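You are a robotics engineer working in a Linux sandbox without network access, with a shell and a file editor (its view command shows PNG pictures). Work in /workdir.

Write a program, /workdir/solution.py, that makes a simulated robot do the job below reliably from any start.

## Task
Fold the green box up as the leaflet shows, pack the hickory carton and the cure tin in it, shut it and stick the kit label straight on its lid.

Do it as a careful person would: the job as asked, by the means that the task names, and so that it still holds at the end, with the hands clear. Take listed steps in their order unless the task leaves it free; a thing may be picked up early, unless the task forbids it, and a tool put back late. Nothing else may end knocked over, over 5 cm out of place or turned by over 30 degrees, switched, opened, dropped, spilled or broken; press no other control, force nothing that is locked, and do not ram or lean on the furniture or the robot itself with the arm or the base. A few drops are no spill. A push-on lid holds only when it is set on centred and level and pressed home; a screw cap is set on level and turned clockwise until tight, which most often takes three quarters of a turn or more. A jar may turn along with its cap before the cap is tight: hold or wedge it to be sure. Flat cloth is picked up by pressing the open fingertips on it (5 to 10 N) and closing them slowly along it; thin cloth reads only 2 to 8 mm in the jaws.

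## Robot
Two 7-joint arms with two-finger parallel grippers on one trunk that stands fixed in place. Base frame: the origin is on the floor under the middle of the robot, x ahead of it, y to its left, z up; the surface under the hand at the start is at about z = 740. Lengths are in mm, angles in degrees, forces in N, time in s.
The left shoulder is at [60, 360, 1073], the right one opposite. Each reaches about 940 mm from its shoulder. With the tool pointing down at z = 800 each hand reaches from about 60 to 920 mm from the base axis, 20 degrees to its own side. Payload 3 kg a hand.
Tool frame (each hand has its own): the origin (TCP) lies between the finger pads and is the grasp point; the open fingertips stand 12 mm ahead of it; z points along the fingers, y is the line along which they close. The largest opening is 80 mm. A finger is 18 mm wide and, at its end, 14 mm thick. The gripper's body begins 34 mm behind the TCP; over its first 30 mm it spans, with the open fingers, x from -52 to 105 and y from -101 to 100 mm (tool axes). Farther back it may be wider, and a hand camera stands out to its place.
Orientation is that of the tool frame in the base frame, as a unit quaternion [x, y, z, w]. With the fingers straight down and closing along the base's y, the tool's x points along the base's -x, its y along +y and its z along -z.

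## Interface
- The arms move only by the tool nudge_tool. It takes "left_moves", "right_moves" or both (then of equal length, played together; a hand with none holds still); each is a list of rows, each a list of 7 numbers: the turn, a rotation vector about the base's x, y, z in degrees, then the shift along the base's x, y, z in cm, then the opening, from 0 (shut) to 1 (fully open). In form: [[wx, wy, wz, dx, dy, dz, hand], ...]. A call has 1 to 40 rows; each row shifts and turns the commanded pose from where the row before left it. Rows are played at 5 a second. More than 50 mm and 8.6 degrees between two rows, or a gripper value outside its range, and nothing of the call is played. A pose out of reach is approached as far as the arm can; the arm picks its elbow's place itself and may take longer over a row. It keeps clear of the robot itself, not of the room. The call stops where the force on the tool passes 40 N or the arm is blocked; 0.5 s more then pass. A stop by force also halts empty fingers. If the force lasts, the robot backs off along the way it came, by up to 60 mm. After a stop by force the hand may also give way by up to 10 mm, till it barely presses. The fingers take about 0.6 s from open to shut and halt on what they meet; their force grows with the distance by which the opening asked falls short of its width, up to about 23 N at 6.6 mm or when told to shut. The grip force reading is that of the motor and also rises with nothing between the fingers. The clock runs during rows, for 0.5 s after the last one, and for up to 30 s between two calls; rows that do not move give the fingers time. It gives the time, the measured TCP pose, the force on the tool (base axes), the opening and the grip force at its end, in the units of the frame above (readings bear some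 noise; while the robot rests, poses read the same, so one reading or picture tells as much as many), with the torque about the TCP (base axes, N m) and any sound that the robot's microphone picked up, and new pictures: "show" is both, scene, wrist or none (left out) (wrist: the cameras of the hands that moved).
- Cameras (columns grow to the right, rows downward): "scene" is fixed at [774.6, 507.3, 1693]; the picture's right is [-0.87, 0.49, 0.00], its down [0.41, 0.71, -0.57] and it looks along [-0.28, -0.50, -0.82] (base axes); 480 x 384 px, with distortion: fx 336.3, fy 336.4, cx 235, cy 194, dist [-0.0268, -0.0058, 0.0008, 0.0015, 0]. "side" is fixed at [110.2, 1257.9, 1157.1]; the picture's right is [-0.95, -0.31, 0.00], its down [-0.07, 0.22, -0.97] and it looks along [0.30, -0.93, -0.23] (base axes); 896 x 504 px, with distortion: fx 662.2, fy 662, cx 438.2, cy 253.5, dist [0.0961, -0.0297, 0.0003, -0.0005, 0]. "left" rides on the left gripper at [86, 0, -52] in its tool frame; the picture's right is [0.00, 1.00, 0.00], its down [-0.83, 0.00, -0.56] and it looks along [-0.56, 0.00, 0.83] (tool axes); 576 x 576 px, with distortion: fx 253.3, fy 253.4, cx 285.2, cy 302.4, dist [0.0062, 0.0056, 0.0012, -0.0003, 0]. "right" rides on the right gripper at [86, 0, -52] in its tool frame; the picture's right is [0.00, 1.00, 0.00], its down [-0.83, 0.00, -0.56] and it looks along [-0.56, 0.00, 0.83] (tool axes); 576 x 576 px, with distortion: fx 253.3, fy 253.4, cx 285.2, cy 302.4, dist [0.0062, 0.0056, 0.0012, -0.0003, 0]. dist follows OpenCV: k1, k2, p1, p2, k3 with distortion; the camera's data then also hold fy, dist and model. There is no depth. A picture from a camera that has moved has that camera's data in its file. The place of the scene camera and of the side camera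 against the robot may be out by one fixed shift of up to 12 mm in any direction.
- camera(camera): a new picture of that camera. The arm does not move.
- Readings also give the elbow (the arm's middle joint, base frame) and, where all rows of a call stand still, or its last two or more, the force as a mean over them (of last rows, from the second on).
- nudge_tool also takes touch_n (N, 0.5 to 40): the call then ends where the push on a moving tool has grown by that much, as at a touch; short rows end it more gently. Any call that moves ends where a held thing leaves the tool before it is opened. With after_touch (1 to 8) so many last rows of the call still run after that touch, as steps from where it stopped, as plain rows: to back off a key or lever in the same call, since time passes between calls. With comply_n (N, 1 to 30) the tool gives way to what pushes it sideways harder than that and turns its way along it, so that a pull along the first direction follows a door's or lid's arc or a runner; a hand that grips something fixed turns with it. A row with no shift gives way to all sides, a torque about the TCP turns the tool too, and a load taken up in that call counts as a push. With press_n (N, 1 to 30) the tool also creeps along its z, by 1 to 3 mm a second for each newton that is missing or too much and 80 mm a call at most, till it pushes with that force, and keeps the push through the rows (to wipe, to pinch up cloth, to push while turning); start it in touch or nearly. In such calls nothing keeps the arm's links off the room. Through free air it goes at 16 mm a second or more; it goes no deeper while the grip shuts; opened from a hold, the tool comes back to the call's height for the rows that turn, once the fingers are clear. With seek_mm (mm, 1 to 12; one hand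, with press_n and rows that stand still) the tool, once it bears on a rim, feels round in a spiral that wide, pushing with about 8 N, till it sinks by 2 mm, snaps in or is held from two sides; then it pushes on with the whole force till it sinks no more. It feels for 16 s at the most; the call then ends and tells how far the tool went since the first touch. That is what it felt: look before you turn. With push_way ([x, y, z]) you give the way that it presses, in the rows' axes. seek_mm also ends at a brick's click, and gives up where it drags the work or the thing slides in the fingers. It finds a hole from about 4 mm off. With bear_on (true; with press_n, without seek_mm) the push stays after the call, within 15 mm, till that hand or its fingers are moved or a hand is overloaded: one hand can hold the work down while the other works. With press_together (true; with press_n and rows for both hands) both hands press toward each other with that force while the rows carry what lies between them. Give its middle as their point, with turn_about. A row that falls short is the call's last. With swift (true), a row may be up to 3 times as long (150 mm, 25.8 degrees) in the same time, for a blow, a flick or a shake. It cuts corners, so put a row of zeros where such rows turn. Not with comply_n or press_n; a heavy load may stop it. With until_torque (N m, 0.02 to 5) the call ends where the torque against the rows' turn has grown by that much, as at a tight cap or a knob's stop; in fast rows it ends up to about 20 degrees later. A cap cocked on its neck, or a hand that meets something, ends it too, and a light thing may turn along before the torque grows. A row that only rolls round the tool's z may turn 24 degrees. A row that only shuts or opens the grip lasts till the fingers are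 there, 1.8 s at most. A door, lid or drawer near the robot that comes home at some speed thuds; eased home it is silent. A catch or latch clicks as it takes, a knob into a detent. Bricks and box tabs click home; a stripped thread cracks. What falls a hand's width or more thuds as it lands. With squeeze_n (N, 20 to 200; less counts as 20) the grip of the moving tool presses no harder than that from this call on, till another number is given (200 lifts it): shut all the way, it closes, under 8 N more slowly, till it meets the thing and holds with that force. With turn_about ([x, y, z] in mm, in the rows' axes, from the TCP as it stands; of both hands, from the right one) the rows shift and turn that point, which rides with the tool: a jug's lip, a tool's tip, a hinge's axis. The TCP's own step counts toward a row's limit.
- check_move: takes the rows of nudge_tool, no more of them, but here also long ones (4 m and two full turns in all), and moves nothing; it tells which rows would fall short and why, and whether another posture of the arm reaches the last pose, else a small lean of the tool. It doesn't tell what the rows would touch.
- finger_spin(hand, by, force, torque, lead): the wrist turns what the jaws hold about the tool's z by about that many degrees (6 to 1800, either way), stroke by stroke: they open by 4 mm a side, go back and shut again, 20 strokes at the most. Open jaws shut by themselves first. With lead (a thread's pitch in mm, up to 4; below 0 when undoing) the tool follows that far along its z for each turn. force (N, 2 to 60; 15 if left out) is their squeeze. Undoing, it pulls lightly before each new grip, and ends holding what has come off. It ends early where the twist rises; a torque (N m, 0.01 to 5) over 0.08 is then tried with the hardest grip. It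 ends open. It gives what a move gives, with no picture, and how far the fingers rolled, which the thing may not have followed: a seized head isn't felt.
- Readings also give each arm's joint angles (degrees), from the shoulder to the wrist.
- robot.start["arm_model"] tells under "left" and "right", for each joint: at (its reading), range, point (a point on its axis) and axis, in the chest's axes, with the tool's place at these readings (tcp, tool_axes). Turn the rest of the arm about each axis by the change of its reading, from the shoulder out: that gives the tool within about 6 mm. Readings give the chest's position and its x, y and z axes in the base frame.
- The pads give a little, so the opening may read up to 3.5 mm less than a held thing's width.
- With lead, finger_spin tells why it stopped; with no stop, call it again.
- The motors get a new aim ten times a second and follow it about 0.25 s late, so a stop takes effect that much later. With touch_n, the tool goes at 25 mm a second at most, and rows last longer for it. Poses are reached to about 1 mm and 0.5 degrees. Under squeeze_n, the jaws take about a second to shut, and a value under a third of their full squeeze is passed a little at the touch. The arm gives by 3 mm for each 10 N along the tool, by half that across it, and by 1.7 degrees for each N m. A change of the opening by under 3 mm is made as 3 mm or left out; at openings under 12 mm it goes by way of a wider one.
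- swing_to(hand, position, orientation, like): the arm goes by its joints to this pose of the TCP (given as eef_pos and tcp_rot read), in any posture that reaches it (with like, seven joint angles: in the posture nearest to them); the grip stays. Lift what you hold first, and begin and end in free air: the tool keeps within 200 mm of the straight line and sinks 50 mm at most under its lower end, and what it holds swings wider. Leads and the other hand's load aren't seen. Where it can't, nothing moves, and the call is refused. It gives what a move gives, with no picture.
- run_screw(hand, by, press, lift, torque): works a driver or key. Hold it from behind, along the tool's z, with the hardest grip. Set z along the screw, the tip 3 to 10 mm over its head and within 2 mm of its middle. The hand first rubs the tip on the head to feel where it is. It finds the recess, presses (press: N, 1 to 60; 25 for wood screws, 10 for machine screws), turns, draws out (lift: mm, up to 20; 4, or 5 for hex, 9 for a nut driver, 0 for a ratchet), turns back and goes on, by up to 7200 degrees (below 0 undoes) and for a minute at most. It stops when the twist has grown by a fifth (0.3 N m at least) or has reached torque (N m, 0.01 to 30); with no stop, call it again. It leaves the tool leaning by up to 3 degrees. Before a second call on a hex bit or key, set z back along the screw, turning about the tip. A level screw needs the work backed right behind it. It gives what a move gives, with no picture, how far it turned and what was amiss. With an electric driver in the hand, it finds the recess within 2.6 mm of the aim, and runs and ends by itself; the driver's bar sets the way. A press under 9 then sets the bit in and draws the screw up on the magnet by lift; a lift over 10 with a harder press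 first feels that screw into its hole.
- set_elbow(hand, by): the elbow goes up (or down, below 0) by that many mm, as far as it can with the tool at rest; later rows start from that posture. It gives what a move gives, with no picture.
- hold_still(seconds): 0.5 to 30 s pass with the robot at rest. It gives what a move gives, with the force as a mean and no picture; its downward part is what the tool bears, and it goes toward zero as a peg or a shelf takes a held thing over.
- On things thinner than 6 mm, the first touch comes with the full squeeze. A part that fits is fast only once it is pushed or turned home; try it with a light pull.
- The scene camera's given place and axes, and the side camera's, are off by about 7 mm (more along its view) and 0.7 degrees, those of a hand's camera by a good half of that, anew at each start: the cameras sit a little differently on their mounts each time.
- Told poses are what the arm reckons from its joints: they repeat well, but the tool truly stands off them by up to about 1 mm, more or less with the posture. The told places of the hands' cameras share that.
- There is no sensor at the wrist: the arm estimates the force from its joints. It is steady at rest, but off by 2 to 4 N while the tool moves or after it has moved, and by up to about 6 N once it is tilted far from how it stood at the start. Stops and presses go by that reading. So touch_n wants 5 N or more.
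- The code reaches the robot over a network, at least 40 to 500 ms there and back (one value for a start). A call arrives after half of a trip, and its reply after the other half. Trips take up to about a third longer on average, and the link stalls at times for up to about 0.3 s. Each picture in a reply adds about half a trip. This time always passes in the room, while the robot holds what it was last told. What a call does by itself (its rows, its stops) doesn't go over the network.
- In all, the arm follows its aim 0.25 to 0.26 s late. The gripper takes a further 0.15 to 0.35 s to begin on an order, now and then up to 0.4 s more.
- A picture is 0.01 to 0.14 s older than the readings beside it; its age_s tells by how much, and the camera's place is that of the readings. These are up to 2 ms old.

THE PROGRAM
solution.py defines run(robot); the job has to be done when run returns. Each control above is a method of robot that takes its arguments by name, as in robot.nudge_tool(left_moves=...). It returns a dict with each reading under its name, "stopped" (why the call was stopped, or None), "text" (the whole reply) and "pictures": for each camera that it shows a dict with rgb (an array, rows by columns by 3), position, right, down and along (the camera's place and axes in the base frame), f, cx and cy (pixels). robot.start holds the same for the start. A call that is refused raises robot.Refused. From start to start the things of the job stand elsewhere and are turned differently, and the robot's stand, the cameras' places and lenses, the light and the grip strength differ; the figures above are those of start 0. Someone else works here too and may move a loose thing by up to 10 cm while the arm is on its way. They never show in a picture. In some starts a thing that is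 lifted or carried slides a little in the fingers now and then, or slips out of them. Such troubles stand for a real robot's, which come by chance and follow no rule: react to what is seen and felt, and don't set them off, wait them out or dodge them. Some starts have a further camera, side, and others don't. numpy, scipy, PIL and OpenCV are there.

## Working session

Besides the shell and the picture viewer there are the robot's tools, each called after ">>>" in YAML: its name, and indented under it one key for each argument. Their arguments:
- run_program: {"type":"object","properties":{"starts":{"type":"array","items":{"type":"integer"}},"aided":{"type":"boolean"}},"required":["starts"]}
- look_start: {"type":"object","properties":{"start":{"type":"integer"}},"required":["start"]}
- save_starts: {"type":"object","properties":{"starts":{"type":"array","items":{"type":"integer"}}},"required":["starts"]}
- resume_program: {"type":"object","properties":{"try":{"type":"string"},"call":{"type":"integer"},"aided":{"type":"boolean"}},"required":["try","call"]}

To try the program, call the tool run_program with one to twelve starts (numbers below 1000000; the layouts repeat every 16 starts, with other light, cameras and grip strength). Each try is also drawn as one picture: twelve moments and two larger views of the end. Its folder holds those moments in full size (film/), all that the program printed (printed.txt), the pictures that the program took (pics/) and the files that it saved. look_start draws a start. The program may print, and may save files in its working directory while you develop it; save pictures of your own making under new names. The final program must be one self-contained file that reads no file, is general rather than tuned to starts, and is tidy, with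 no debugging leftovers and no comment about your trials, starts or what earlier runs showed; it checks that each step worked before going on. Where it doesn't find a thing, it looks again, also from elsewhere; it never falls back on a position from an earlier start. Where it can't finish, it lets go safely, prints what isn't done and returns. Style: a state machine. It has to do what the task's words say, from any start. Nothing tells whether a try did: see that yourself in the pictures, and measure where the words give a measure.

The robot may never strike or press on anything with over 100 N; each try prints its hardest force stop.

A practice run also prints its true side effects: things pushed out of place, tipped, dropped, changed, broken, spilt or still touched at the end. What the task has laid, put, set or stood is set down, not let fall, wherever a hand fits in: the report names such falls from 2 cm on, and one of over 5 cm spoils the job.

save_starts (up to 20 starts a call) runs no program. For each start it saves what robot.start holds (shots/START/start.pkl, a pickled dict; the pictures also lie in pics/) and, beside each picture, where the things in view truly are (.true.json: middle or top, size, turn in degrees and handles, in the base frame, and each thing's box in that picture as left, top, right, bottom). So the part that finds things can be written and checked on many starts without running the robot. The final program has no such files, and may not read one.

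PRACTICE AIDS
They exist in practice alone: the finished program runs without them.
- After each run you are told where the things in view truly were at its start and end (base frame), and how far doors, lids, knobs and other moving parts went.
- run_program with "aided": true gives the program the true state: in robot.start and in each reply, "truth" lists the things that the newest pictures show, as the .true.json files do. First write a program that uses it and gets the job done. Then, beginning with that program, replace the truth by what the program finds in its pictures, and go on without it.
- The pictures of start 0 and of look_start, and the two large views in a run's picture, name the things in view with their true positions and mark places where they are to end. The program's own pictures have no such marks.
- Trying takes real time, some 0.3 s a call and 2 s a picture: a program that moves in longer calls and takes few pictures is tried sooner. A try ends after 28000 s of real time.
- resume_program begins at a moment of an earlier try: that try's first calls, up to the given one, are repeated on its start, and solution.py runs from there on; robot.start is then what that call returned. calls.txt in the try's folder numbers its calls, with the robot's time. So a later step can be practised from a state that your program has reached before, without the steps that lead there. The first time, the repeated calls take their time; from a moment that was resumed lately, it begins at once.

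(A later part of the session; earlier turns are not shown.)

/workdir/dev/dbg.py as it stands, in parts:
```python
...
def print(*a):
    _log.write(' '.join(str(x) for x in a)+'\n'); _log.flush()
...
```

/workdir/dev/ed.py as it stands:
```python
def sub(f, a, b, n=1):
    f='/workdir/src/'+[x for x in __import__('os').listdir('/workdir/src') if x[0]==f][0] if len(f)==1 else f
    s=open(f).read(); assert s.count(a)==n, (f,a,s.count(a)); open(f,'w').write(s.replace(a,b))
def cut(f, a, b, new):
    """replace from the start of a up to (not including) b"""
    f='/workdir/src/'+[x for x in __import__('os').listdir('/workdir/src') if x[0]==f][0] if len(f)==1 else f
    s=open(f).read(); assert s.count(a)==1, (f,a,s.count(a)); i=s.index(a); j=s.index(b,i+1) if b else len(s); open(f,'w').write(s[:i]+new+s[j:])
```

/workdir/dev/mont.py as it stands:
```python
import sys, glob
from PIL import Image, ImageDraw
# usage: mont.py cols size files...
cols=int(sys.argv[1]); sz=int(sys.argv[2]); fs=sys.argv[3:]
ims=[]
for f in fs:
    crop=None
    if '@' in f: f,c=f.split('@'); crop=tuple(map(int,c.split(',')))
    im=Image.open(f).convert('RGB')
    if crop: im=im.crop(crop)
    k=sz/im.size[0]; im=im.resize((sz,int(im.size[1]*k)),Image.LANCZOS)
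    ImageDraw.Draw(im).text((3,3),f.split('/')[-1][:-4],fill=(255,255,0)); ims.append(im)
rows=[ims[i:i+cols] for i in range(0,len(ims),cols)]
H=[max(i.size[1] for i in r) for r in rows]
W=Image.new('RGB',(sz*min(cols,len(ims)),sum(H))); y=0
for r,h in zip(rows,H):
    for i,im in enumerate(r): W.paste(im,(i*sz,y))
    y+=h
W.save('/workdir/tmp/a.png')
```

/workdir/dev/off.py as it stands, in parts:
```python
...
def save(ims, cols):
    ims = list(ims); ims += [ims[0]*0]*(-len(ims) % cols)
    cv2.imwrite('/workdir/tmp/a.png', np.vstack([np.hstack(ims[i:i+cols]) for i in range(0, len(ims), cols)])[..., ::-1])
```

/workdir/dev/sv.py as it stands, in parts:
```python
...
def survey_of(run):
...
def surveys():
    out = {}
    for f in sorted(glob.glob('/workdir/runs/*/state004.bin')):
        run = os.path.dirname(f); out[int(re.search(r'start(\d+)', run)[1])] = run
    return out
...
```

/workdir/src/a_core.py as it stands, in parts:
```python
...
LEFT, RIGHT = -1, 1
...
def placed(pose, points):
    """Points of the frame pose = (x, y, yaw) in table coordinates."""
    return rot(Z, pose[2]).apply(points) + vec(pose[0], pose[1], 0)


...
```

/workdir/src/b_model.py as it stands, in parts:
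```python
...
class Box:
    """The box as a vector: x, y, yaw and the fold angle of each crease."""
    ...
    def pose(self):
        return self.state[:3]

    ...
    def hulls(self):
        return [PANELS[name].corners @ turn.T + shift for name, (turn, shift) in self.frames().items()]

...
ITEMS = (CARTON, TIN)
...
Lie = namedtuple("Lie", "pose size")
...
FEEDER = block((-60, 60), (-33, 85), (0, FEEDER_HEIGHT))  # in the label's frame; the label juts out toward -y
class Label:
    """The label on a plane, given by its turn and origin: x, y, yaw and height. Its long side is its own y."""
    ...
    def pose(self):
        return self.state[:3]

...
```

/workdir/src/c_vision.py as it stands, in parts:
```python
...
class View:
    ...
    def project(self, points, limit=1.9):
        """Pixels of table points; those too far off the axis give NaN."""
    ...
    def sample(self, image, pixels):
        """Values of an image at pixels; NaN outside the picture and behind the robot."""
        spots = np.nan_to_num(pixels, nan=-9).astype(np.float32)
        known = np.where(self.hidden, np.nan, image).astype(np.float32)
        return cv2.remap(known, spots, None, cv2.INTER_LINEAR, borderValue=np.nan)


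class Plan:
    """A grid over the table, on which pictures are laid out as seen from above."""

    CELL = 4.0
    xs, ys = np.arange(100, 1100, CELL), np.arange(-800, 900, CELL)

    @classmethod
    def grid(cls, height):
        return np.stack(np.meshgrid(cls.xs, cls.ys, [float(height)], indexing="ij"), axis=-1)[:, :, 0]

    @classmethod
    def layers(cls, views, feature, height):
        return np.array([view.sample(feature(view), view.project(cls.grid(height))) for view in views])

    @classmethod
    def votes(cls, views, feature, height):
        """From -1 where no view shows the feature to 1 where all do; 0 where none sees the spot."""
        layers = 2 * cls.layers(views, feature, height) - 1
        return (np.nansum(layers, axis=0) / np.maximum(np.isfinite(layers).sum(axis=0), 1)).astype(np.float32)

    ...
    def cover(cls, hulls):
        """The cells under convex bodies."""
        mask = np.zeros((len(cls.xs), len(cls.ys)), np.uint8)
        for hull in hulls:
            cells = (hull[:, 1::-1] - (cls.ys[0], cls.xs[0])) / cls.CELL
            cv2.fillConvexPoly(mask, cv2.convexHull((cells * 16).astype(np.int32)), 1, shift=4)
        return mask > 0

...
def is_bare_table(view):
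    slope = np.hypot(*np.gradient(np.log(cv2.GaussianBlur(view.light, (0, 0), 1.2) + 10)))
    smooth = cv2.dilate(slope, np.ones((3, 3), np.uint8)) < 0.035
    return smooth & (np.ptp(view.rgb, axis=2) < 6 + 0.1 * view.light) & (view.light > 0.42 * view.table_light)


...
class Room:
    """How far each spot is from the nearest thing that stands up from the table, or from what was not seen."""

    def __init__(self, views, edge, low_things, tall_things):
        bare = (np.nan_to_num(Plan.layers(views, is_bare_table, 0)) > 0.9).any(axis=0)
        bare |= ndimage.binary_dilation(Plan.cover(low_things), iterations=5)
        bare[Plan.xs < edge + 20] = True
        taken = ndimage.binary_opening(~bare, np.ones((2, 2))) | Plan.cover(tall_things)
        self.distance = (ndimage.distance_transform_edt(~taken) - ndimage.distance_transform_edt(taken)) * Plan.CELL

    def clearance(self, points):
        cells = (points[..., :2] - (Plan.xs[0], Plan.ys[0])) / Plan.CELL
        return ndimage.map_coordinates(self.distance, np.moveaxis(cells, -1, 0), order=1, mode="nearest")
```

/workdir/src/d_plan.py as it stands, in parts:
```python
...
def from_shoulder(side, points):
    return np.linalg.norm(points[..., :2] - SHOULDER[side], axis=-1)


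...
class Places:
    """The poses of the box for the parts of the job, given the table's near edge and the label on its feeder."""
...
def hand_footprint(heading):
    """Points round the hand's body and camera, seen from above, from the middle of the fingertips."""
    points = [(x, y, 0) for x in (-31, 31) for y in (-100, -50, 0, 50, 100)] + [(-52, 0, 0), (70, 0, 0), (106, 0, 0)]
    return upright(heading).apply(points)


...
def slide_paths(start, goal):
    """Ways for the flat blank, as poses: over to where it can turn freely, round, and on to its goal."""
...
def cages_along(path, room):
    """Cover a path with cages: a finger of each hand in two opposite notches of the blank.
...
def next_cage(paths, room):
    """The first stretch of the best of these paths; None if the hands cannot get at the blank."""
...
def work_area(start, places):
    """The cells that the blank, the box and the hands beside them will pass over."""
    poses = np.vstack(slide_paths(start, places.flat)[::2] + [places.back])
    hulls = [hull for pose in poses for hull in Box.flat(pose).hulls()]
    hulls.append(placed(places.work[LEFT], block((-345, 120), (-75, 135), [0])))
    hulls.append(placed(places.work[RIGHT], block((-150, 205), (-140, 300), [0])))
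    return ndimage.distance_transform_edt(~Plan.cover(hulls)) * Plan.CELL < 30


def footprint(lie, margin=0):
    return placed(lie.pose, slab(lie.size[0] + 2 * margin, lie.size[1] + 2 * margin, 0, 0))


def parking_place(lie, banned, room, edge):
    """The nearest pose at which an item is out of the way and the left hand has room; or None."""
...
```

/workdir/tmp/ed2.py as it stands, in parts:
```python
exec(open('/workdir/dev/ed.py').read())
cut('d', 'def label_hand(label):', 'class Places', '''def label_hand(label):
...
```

View /workdir/tmp/a.png

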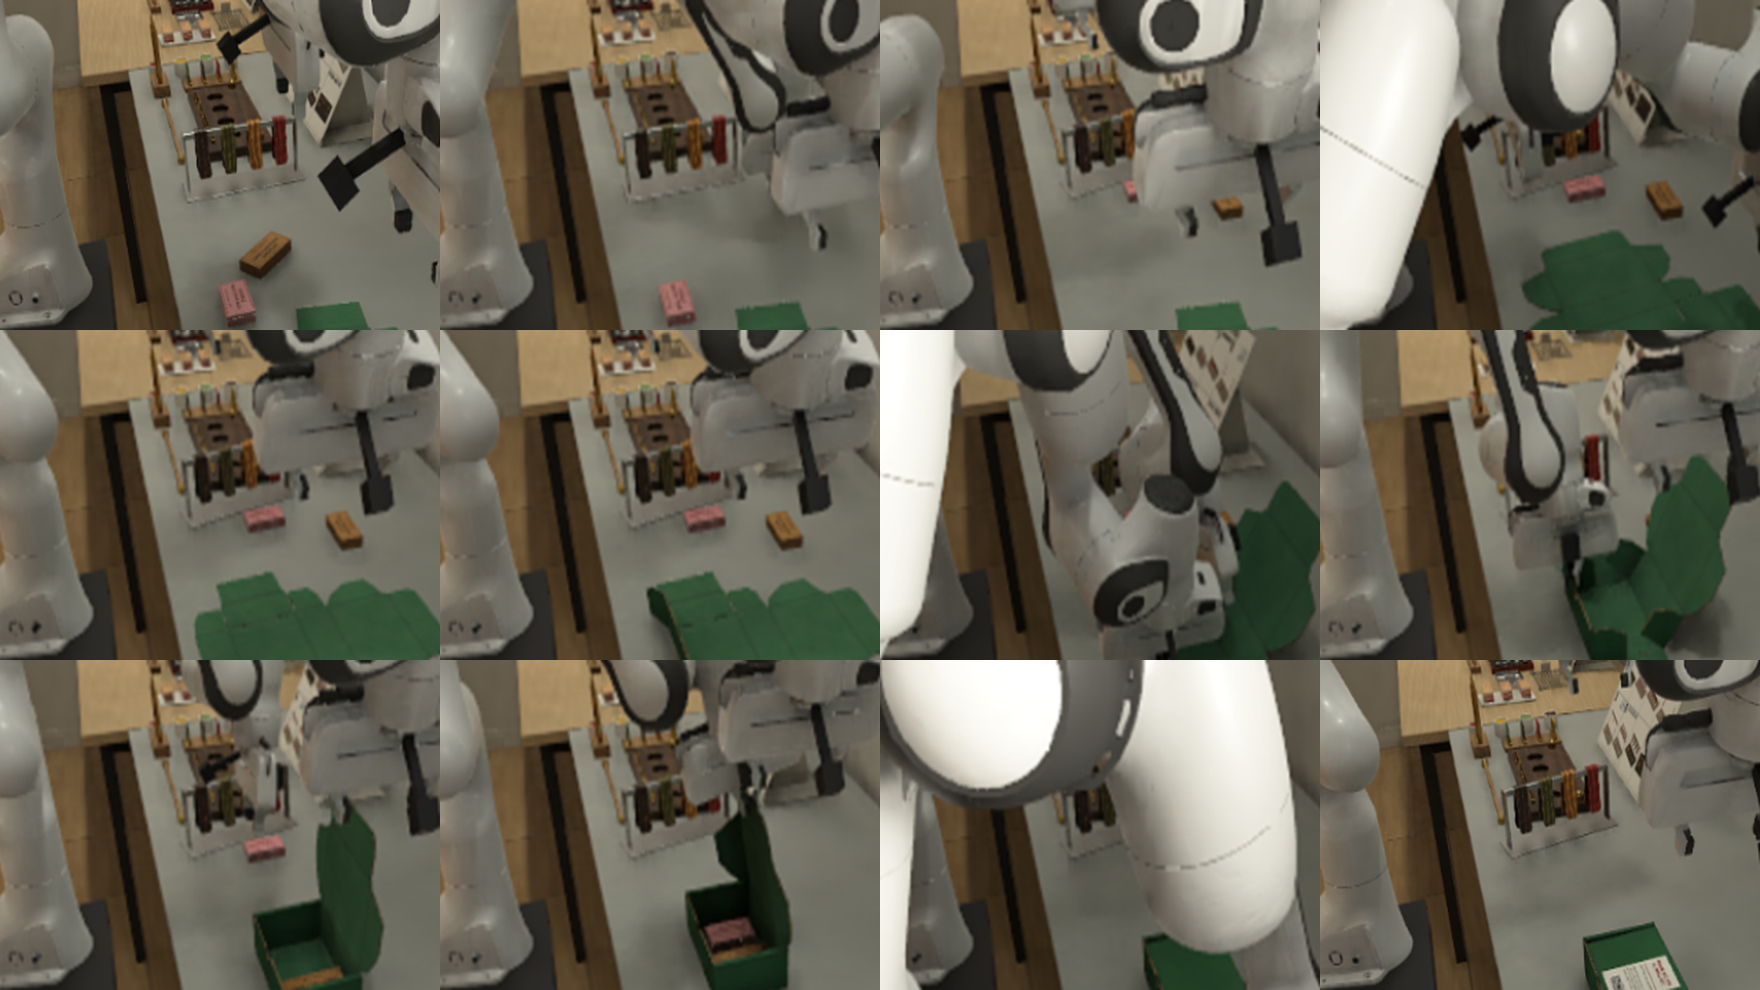

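```bash
cd /workdir && cat dev/sv.py; cat dev/dbg.py | head -150
```

```text
"""survey views of a run, rebuilt from its pics"""
exec(open('/workdir/dev/off.py').read())
import json, os, zlib, base64, re
REF = pickle.load(open('/workdir/runs/078_start12/survey.pkl', 'rb'))[1:]
def survey_of(run):
    ns = sorted({f[:3] for f in os.listdir(run+'/pics') if f.endswith('right.png')})[1:4]; rs = []
    for n, ref in zip(ns, REF):
        r = dict(ref); r['pictures'] = {}
        for h in ('left', 'right'):
            p = json.load(open(f'{run}/pics/{n}_{h}.json')); p['rgb'] = cv2.imread(f'{run}/pics/{n}_{h}.png')[..., ::-1].copy(); r['pictures'][h] = p
        rs.append(r)
    f = sorted(glob.glob(run+'/state00[1-9].bin'))[0]
    d = pickle.loads(zlib.decompress(base64.b64decode(open(f).read())))
    return views_of(rs, d['mounts']), d
def surveys():
    out = {}
    for f in sorted(glob.glob('/workdir/runs/*/state004.bin')):
        run = os.path.dirname(f); out[int(re.search(r'start(\d+)', run)[1])] = run
    return out
LAB = {0:(393,-383,-61),1:(603,-306,-118),2:(327,-272,-113),3:(498,-247,-116),4:(553,-361,-128),5:(367,-332,-78),6:(519,-405,-93),7:(486,-283,-123),8:(685,-276,-65),9:(452,-319,-111),10:(633,-425,-74),11:(452,-461,-85),12:(699,-276,-54),13:(673,-256,-63),14:(566,-254,-58),15:(573,-451,-89)}


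# ================================================================ DEBUG LAYER
import os as _os, pickle as _pk, sys as _sys, time as _time, base64 as _b64, zlib as _zl, traceback as _tb
np.set_printoptions(precision=1, suppress=True, linewidth=250, formatter={'float': lambda x: '%.0f' % x})
_log = open('log.txt', 'w')
def print(*a):
    _log.write(' '.join(str(x) for x in a)+'\n'); _log.flush()
_NAMES = {'front': 'front wall', 'back': 'back wall', 'lid': 'lid', 'tuck': 'tuck flap', 'outer': 'outer wall', 'rim': 'wall top', 'inner': 'inner wall', 'front ear': 'front ear', 'back ear': 'back ear', 'wing': 'lid wing'}
_SH = {'front': 'F', 'back': 'B', 'lid': 'lid', 'tuck': 'tk', 'outer': 'O', 'rim': 'T', 'inner': 'I', 'front ear': 'fe', 'back ear': 'be', 'wing': 'w'}
def _tn(c): return 'green box '+(_NAMES[c] if isinstance(c, str) else HAND[c[1]]+' '+_NAMES[c[0]])
def _sh(c): return _SH[c] if isinstance(c, str) else HAND[c[1]][0].upper()+_SH[c[0]]
class _D: n = 0; job = None; truth = {}; fresh = {}; looks = 0; reading = None
def _where():
    f = _sys._getframe(2); out = []
    while f and f.f_code.co_name != 'run':
        if f.f_code.co_name not in ('both', 'one', 'sided', 'press', 'ease_in', 'call', '<lambda>', '<dictcomp>') and not f.f_code.co_name.startswith('_'): out.append('%s:%d' % (f.f_code.co_name, f.f_lineno))
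        f = f.f_back
    return out[0] if out else ''
class _Spy:
    def __init__(s, robot): s.r = robot; s.start = robot.start; s.Refused = robot.Refused
    def __getattr__(s, name):
        def call(**kw):
            try: r = getattr(s.r, name)(**kw)
            except s.Refused as e: print('REFUSED', name, str(e)[:150]); raise
            _D.n += 1
            if name != 'nudge_tool':
                print('  #%d %s %s' % (_D.n, name, r['text'][:150].replace('\n', ' / ') if name == 'check_move' else (np.array(kw['like']), np.array(r[kw['hand']+'_joint angles'])) if name == 'swing_to' else '')); return r
            _D.fresh = {t['name']: t for t in r.get('truth') or []}; _D.truth.update(_D.fresh); a = _D.job.arms; old = a.reading; a.reading = _D.reading = r
            t = '  #%d %s t=%.0f' % (_D.n, _where(), r['time_s'])
            for side in SIDES:
                if HAND[side]+'_moves' in kw: t += ' | %s%s F%s g%.1f' % (HAND[side][0], np.array2string(a.at(side).tip, formatter={'float': lambda x: '%.1f' % x}), a.force(side), a.gap(side))
                elif np.linalg.norm(a.force(side)) > 7: t += ' | (%s F%s)' % (HAND[side][0], a.force(side))
            a.reading = old
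            if r['stopped']: t += ' TOUCH' if 'as much as was asked' in r['stopped'] else ' STOP: '+str(r['stopped'])[:200]
            extra = [l for l in r['text'].split('\n') if not l.startswith(('left_', 'right_', 'time_s', 'chest', 'left joints', 'right joints', 'stops so far')) and l.strip() and l != r['stopped']]
            if 'out of reach' in r['text'] or 'blocked' in r['text'] or any(r[h+'_joint angles'][5] < 18 or r[h+'_joint angles'][3] > 160 or abs(r[h+'_joint angles'][2]) > 75 for h in ('left', 'right') if h+'_moves' in kw): t += ' J%s%s' % (np.array(r['left_joint angles']), np.array(r['right_joint angles']))
            if extra: t += ' || '+' / '.join(extra)[:250]
            b = _D.fresh.get('green box')
            if b:
                t += ' ## '+' '.join('%s=%.0f' % (_sh(c), _D.fresh[_tn(c)]['now']) for c in SLOT if _tn(c) in _D.fresh and 1.5 < abs(_D.fresh[_tn(c)]['now']) and not (abs(_D.fresh[_tn(c)]['now']-90) < 1.5 and c[0] in ('outer', 'rim', 'inner', 'front ear', 'back ear')))
                t += ' box%s y%.0f' % (local(a.frame, vec(*b['centre']))[:2], wrap(b['yaw']-a.frame[2])) + (' tilt%d' % b['tilt'] if b['tilt'] else '')
            l = _D.fresh.get('kit label')
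            if l and _where().startswith(('peel', 'lay', 'press_on', 'face_l')): t += ' label%s y%.1f t%d' % (np.array2string(local(a.frame, vec(*l['centre']))-Z*740, formatter={'float': lambda x: '%.1f' % x}), wrap(l['yaw']-a.frame[2]), l['tilt'])
            print(t); return r
        return call
def _pack_reading(r):
    r = {k: v for k, v in r.items() if k != 'arm_model'}
    r['pictures'] = {k: dict(p, rgb=cv2.imencode('.png', np.asarray(p['rgb']))[1]) for k, p in r['pictures'].items()}
    return r
_follow = follow_box
def follow_box(box, views, worked=(), **kw):
    prior = box.state.copy(); seen = box.last_seen.copy(); t0 = _time.process_time(); q = _follow(box, views, worked, **kw); T = _D.fresh; _D.looks += 1
    _pk.dump(dict(reading=_pack_reading(_D.reading), prior=prior, last_seen=seen, worked=list(worked), mounts=_D.job.mounts, result=box.state.copy(), firm=box.firm, truth=dict(_D.truth), kw=kw), open('look%03d.pkl' % _D.n, 'wb'))
    t = 'LOOK #%d q=%.2f %s cpu%.1f' % (_D.n, q, box.pose, _time.process_time()-t0)
    if 'green box' in T: t += ' err[%.1f %.1f %.1f]' % (*(box.pose[:2]-T['green box']['centre'][:2]), wrap(box.pose[2]-T['green box']['yaw']))
    for c in SLOT:
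        tr = T.get(_tn(c), {}).get('now')
        if (abs(box[c]) > 3 or abs(tr or 0) > 3) and not (abs(box[c]-90) < 4 and abs((tr or 90)-90) < 4 and not isinstance(c, str)): t += ' %s=%.0f' % (_sh(c), box[c])+('(%.0f)' % tr if tr is not None and abs(tr-box[c]) > 3 else '')
    print(t)
    if CHEAT and 'green box' in T:
        for c in SLOT:
            if _tn(c) in T and abs(T[_tn(c)]['now']-box[c]) > 6: box[c] = T[_tn(c)]['now']
        if np.linalg.norm(box.pose[:2]-T['green box']['centre'][:2]) > 4: box.state[:3] = (*T['green box']['centre'][:2], T['green box']['yaw'])
        return 1
    return q
_find_item = find_item
def find_item(item, views, *a, **k):
    lie = _find_item(item, views, *a, **k); T = _D.truth.get(item.name)
    if len(a) > 1 or not lie: _pk.dump(dict(reading=_pack_reading(_D.reading), mounts=_D.job.mounts, args=a, item=item.name), open('item%03d.pkl' % _D.n, 'wb'))
    print('ITEM', item.name, lie and (lie.pose, lie.size[2]), T and lie and 'err[%.1f %.1f %.1f]' % (*(lie.pose[:2]-T['centre'][:2]), wrap(lie.pose[2]-T['yaw'], 180))); return lie
def _save_job(job, name):
    d = {k: v for k, v in job.__dict__.items() if k not in ('arms', 'views', 'visits', 'taken_from')}
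    d['box'] = job.box and job.box.state; d['firm'] = job.box and job.box.firm; d['label'] = job.label and job.label.state; d['room'] = job.room and np.clip(job.room.distance, -60, 120).round().astype(np.int8)
    d['lies'] = {i.name: l and tuple(l) for i, l in job.lies.items()}; d['packed'] = [i.name for i in job.packed]; d['asked'] = job.arms.asked_gap; d['state'] = name; d['n'] = _D.n
    open('state%03d.bin' % _D.n, 'wb').write(_b64.b64encode(_zl.compress(_pk.dumps(d))))
def _load_job(job, blob):
    d = _pk.loads(_zl.decompress(_b64.b64decode(blob))); N = {i.name: i for i in ITEMS}
    job.arms.asked_gap = d.pop('asked'); name = d.pop('state'); _D.n = d.pop('n'); job.__dict__.update(d); job.fresh = False
    job.box = Box(d['box']); job.box.firm = job.__dict__.pop('firm', set()); job.label = Label(d['label'][:3], d['label'][3]); job.room = Room.__new__(Room); job.room.distance = d['room'].astype(float)
    job.lies = {N[k]: Lie(*l) for k, l in d['lies'].items()}; job.packed = {N[k] for k in d['packed']}
    return getattr(job, FIRST or name)
class _End(BaseException): pass
def _wrap_state(name):
    f = getattr(Job, name)
    def g(self):
        _save_job(self, name)
        if name == STOP_AT: raise _End
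        print('STATE %s #%d t=%.0f' % (name, _D.n, self.arms.reading['time_s']))
        try: return f(self)
        except Trouble as e:
            print('TROUBLE', name, e); _D.troubles = getattr(_D, 'troubles', 0)+1
            if _D.troubles > MAX_TROUBLE: raise _End
            raise
    g.__name__ = name; g.__doc__ = f.__doc__; setattr(Job, name, g)
for _n, _f in list(vars(Job).items()):
    if callable(_f) and (_f.__doc__ or 'A')[0].islower() and not _n.startswith('_'): _wrap_state(_n)
def run(robot):
    job = _D.job = Job(_Spy(robot))
    try: job.run(_load_job(job, BLOB) if BLOB else None)
    except _End: print('END')
    except Exception: print(_tb.format_exc())
    T = _D.truth
    if 'green box' in T and 'kit label' in T:
        p = vec(*T['green box']['centre'][:2], T['green box']['yaw']); print('RESULT', *['%s%s y%.0f t%d;' % (n, local(p, vec(*T[n]['centre']))-Z*740, wrap(T[n]['yaw']-p[2], 180 if n != 'kit label' else 360), T[n]['tilt']) for n in ('kit label', 'cure tin', 'hickory carton') if n in T], *['%s=%.0f' % (_sh(c), T[_tn(c)]['now']) for c in SLOT if _tn(c) in T and abs(T[_tn(c)]['now']-90) > 4], T['kit label'].get('foot_top_z'))
    print('FINISHED #%d t=%.0f' % (_D.n, job.arms.reading['time_s']))
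_held = Job.held_label
def _h(self, side):
    p = _held(self, side); print('HELD', np.array2string(p, formatter={'float': lambda x: '%.1f' % x}))
    _pk.dump(dict(reading=_pack_reading(_D.reading), mounts=self.mounts, frame=self.arms.frame, side=side), open('held%03d.pkl' % _D.n, 'wb')); return p
Job.held_label = _h
_fit = fit_edges
def fit_edges(shape, *a, **k):
    q = _fit(shape, *a, **k)
    if isinstance(shape, Label): print('FIT', _sys._getframe(1).f_code.co_name, '%.2f' % q, np.array2string(shape.state, formatter={'float': lambda x: '%.1f' % x}))
    return q
```

```bash
cd /workdir && python3 dev/mont.py 3 576 runs/130_start207/pics/{001_left,002_left,004_left,023_left,025_left,037_left}.png
```

```text
(no output)
```

View /workdir/tmp/a.png

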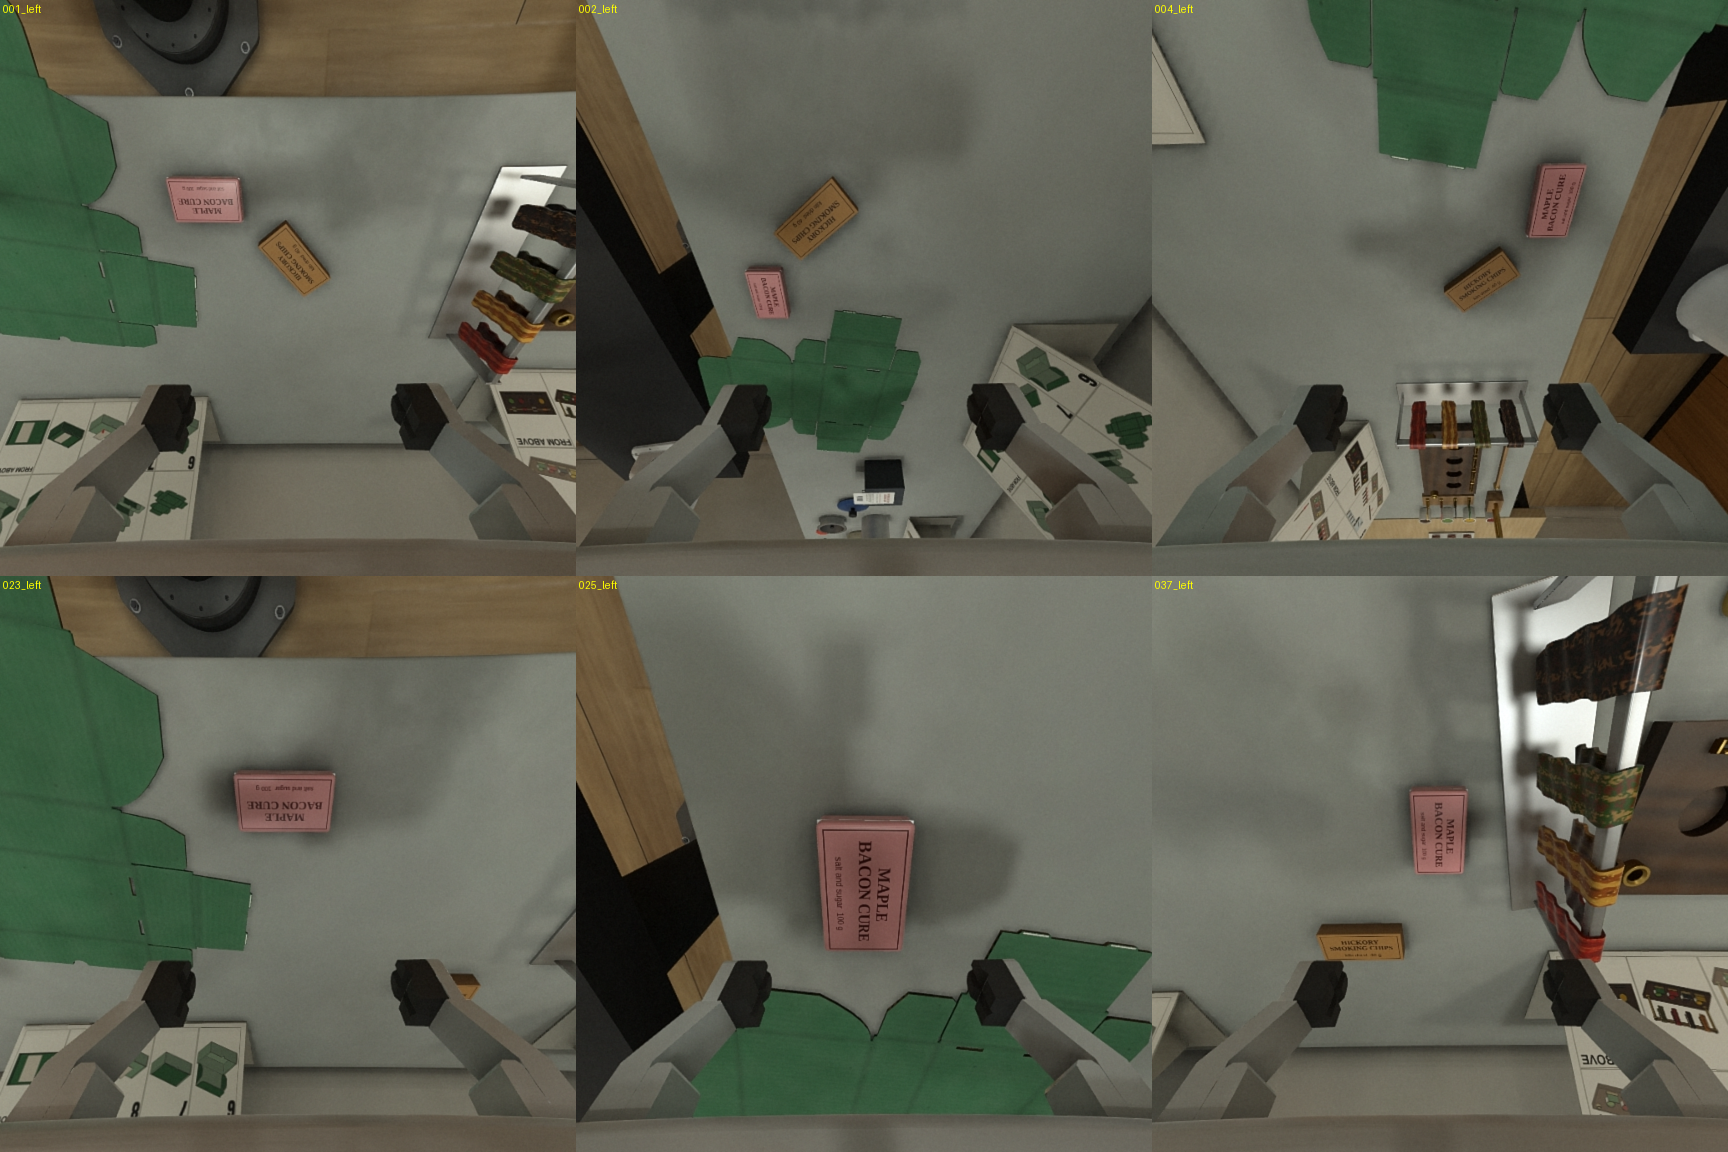

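```bash
cd /workdir && cat dev/off.py; cat > tmp/room.py <<'E'
exec(open('/workdir/dev/sv.py').read())
import sys
def ortho(v, h=0):
    px = v.project(Plan.grid(h))
    return np.dstack([np.nan_to_num(v.sample(v.rgb[..., c], px)) for c in range(3)]).clip(0,255).astype(np.uint8)
def show(im): return np.ascontiguousarray(im[::-1, ::-1])
run = sys.argv[1]
views, d = survey_of('/workdir/runs/'+run)
tiles = []
for v in views[0::2]:
    o = ortho(v); b = np.nan_to_num(v.sample(is_bare_table(v), v.project(Plan.grid(0)))) > 0.9
    o2 = o.copy(); o2[~b] = o2[~b]*0.5 + np.array([120,0,0])
    tiles.append(np.hstack([show(o), show(o2)]))
r = d['room'].astype(float); im = np.dstack([np.clip(128+r*2,0,255)]*3).astype(np.uint8); im[r<0]=(255,0,0)
tiles.append(np.hstack([show(im), show(im)]))
cv2.imwrite('/workdir/tmp/a.png', cv2.resize(np.vstack(tiles), None, fx=1.6, fy=1.4)[..., ::-1])
E
python3 tmp/room.py 130_start207
```

```text
"""offline helpers: load the sources, make views from saved readings, overlays"""
import pickle, glob, time, types, sys
exec(''.join(open(f).read() for f in sorted(glob.glob('/workdir/src/*.py'))))
np.set_printoptions(precision=1, suppress=True, linewidth=200)
def views_of(readings, mounts):
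    out = []
    for r in readings:
        a = Arms(types.SimpleNamespace(start=r))
        out += [View(a, s, mounts[s]) for s in SIDES if HAND[s] in r['pictures']]
    return out
def truth_of(readings):
    return {t['name']: t for r in readings for t in r.get('truth') or []}
def overlay(v, shape=None, size=480):
    im = np.clip(v.rgb, 0, 255).astype(np.uint8).copy()
    cv2.drawContours(im, cv2.findContours(v.hidden.astype(np.uint8), cv2.RETR_LIST, cv2.CHAIN_APPROX_NONE)[0], -1, (0,0,255), 1)
    if shape is not None:
        ch, n, t, w = find_edges(shape, v, 3); P = shape.rims(v.eye); px = v.project(P[0]); clear = shape.contrast(v, *P)[1]
        for i, tt, ww in zip(ch, t, w):
            ok = np.linalg.norm(px[i]-tt) < 1.5 and ww > 0.1
            cv2.circle(im, tuple((px[i]*16).astype(int)), 16, ((255,255,0) if clear[i] else (0,255,255)) if ok else (255,0,0), -1, shift=4)
    return cv2.resize(im, (size, size), interpolation=cv2.INTER_AREA)
def save(ims, cols):
    ims = list(ims); ims += [ims[0]*0]*(-len(ims) % cols)
    cv2.imwrite('/workdir/tmp/a.png', np.vstack([np.hstack(ims[i:i+cols]) for i in range(0, len(ims), cols)])[..., ::-1])
```

View /workdir/tmp/a.png

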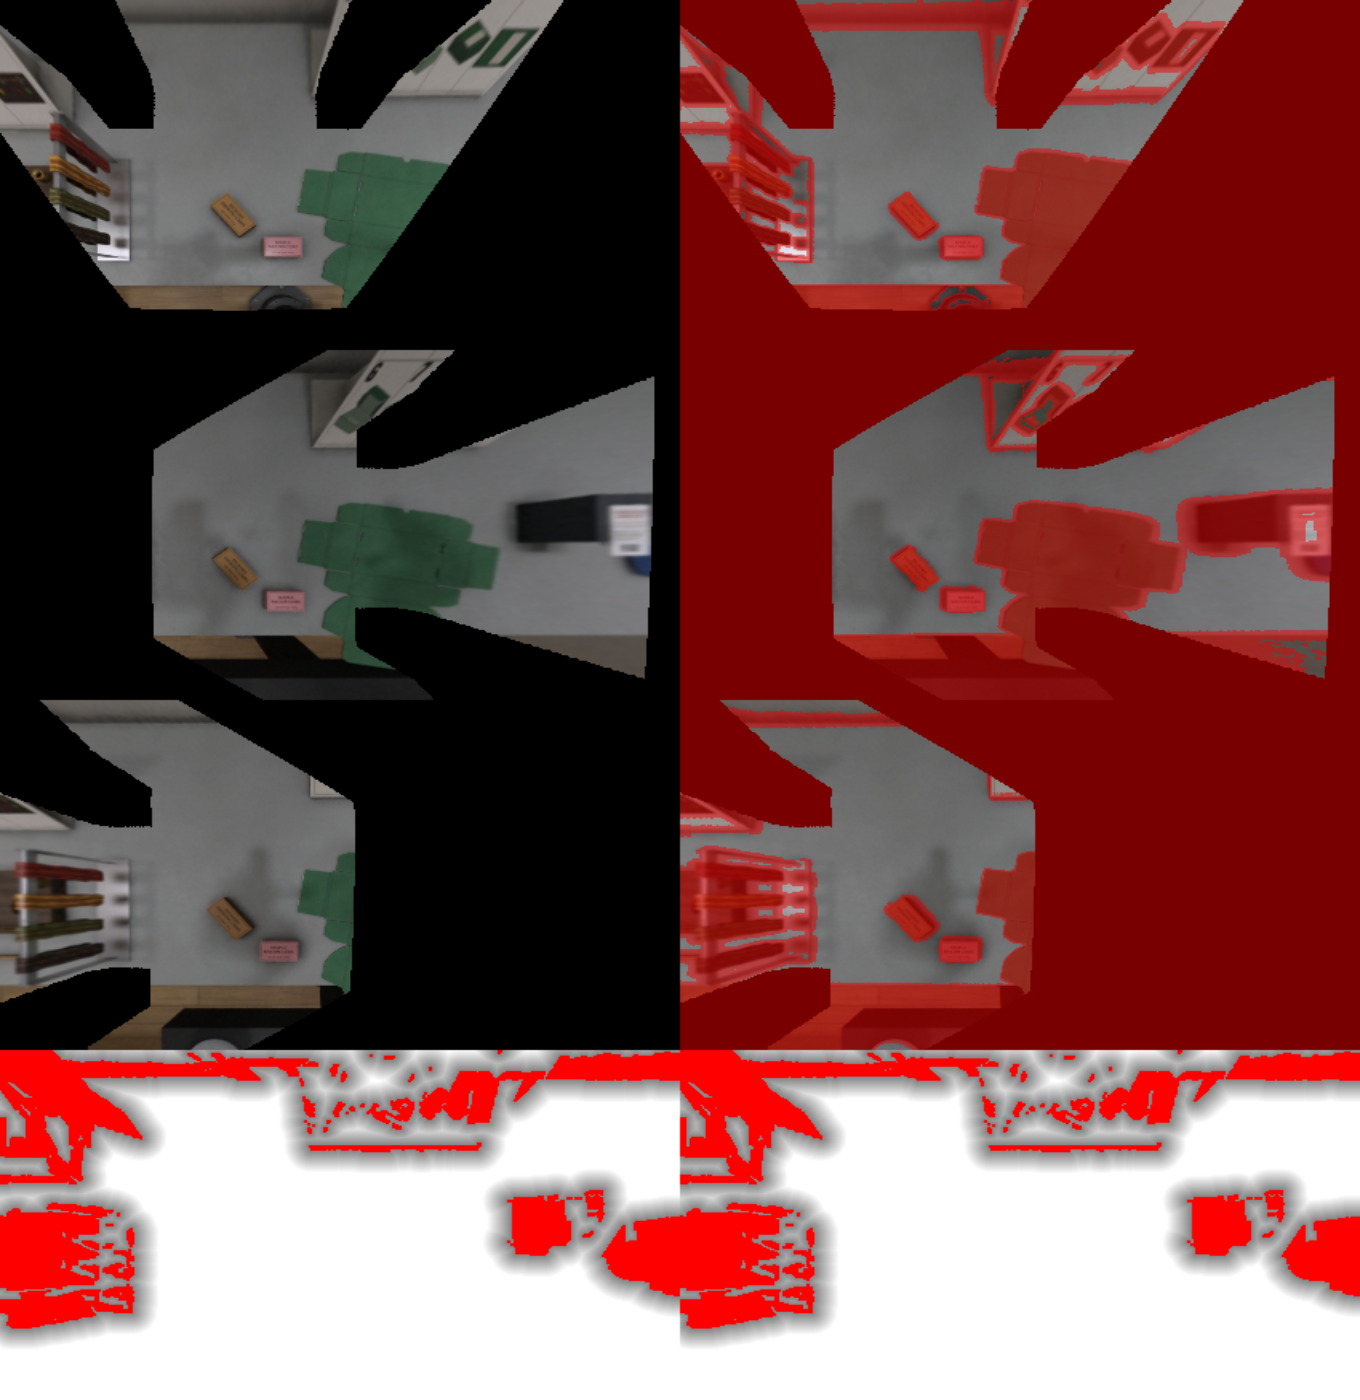

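```bash
cd /workdir && python3 - <<'E'
exec(open('/workdir/dev/ed.py').read())
sub('c', """        taken = ndimage.binary_opening(~bare, np.ones((2, 2))) | Plan.cover(tall_things)
        self.distance = (ndimage.distance_transform_edt(~taken) - ndimage.distance_transform_edt(taken)) * Plan.CELL
""", """        taken = ndimage.binary_opening(~bare, np.ones((2, 2))) | Plan.cover(tall_things)
        taken = Plan.distance(Plan.distance(taken) > self.NARROWEST / 2) > self.NARROWEST / 2
        self.distance = Plan.distance(taken) - Plan.distance(~taken)
""")
sub('c', '''or from what was not seen."""

''', '''or from what was not seen."""

    NARROWEST = 80  # a smaller gap may be a grey or shiny part of a thing

''')
sub('c', """    @classmethod
    def best_pose(""", """    @classmethod
    def distance(cls, cells):
        return ndimage.distance_transform_edt(~cells) * cls.CELL

    @classmethod
    def best_pose(""")
sub('d', "return ndimage.distance_transform_edt(~Plan.cover(hulls)) * Plan.CELL < 30", "return Plan.distance(Plan.cover(hulls)) < 30")
E
cat > tmp/park.py <<'E'
exec(open('/workdir/dev/sv.py').read())
S = surveys(); keys = [k for k in S if k >= 192] if len(sys.argv) < 2 else ([int(a) for a in sys.argv[1:]] if sys.argv[1] != 'all' else sorted(S, key=lambda k: k % 16))
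tiles = []
for k in keys:
    views, d = survey_of(S[k]); N = {i.name: i for i in ITEMS}
    box = Box(d['box']); label = Label(d['label'][:3], d['label'][3]); edge = d['edge']; lies = {N[n]: Lie(*l) for n, l in d['lies'].items()}
    room = Room(views, edge, box.hulls() + [footprint(l) for l in lies.values()], [placed(label.pose, FEEDER*1.08)])
    places = Places(edge, label); banned = work_area(box.pose, places); out = '%3d L%-2d' % (k, k % 16)
    im = np.dstack([np.clip(128+room.distance*2, 0, 255)]*3).astype(np.uint8); im[room.distance < 0] = (255, 0, 0); im[banned] = im[banned]*0.6+np.array([0, 90, 0])
    for l in lies.values(): im[Plan.cover([footprint(l)])] = (150, 150, 0)
    for _ in range(3):
        in_way = [i for i in ITEMS if (banned & Plan.cover([footprint(lies[i], -8)])).any()]
        if not in_way: break
        item = max(in_way, key=lambda i: lies[i].pose[1])
        others = Plan.cover([footprint(lies[o], 45) for o in ITEMS if o != item])
        g = parking_place(lies[item], banned | others, room, edge)
        if g is None: out += ' NONE for '+item.name; break
        out += ' | %s %s c%.0f r%.0f' % (item.name[:4], g, room.clearance(g*(1, 1, 0)+hand_footprint(g[2])).min(), from_shoulder(LEFT, g))
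        lies[item] = Lie(g, lies[item].size); im[Plan.cover([footprint(lies[item])])] = (0, 0, 255)
        for p in g*(1, 1, 0)+hand_footprint(g[2]): cv2.circle(im, (int((p[1]+800)/4), int((p[0]-100)/4)), 1, (0, 200, 255), -1)
    pl = next_cage(slide_paths(box.pose, places.flat), room)
    st = [cages_along(p, room) for p in slide_paths(box.pose, places.flat)]
    out += ' | cages ' + ' '.join('%d:%.0f' % (len(s), np.linalg.norm((s[-1][1][-1]-p[-1])/(8, 8, 1)) if s else -1) for s, p in zip(st, slide_paths(box.pose, places.flat)))
    print(out); im = np.ascontiguousarray(im[::-1, ::-1]); cv2.putText(im, str(k % 16), (200, 240), 0, 0.6, (0, 0, 0)); tiles.append(im)
save(tiles[:16], 4)
E
python3 tmp/park.py
```

```text
192 L0  | cure [656. 528. 135.] c61 r619 | hick [740. 444. 225.] c82 r685 | cages 1:0 1:0 1:0 1:0 1:0
193 L1  | cure [696. 448.  90.] c61 r642 | hick [800. 444.  90.] c125 r745 | cages 1:0 1:0 1:0 1:0 1:0
194 L2  | cure [392. 524. 180.] c65 r370 | hick [664. 444.  90.] c86 r610 | cages 1:0 1:0 1:0 1:0 1:0
195 L3  | hick [692. 440. 180.] c133 r637 | cure [596. 560.  90.] c60 r572 | cages 1:0 1:0 1:0 1:0 1:0
196 L4  | hick [724. 444. 180.] c68 r669 | cure [460. 548. 225.] c21 r442 | cages 2:0 2:0 2:0 2:0 2:0
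206 L14 | cure [556. 524. 180.] c136 r522 | cages 4:0 4:0 4:0 4:0 4:0
197 L5  | hick [396. 516. 225.] c56 r370 | cure [696. 432.  90.] c96 r640 | cages 1:0 1:0 1:0 1:0 1:0
198 L6  | cure [696. 432.  90.] c74 r640 | hick [460. 552. 225.] c12 r444 | cages 1:0 1:0 1:0 1:0 1:0
199 L7  | cure [520. 524. 180.] c95 r488 | cages 1:0 1:0 1:0 1:0 1:0
200 L8  | cure [692. 492. 135.] c71 r646 | hick [460. 552. 225.] c47 r444 | cages 1:0 1:0 1:0 1:0 1:0
201 L9  | cure [704. 480. 135.] c57 r655 | hick [412. 532. 225.] c27 r392 | cages 1:0 1:0 1:0 1:0 1:0
202 L10 | cure [700. 484. 135.] c53 r652 | hick [412. 532. 225.] c27 r392 | cages 1:0 1:0 1:0 1:0 1:0
203 L11 | cure [712. 416. 180.] c52 r654 | hick [764. 520. 180.] c33 r722 | cages 1:0 1:0 1:0 1:0 1:0
204 L12 | hick [544. 524. 180.] c60 r511 | cure [756. 448. 180.] c61 r702 | cages 2:75 3:0 3:0 3:0 3:0
205 L13 | cure [500. 524. 180.] c132 r470 | hick [724. 416. 180.] c90 r666 | cages 1:0 1:0 1:0 1:0 1:0
207 L15 | hick [696. 444.  90.] c71 r642 | cure [728. 576. 180.] c20 r702 | cages 2:0 3:0 3:0 3:0 2:74
```

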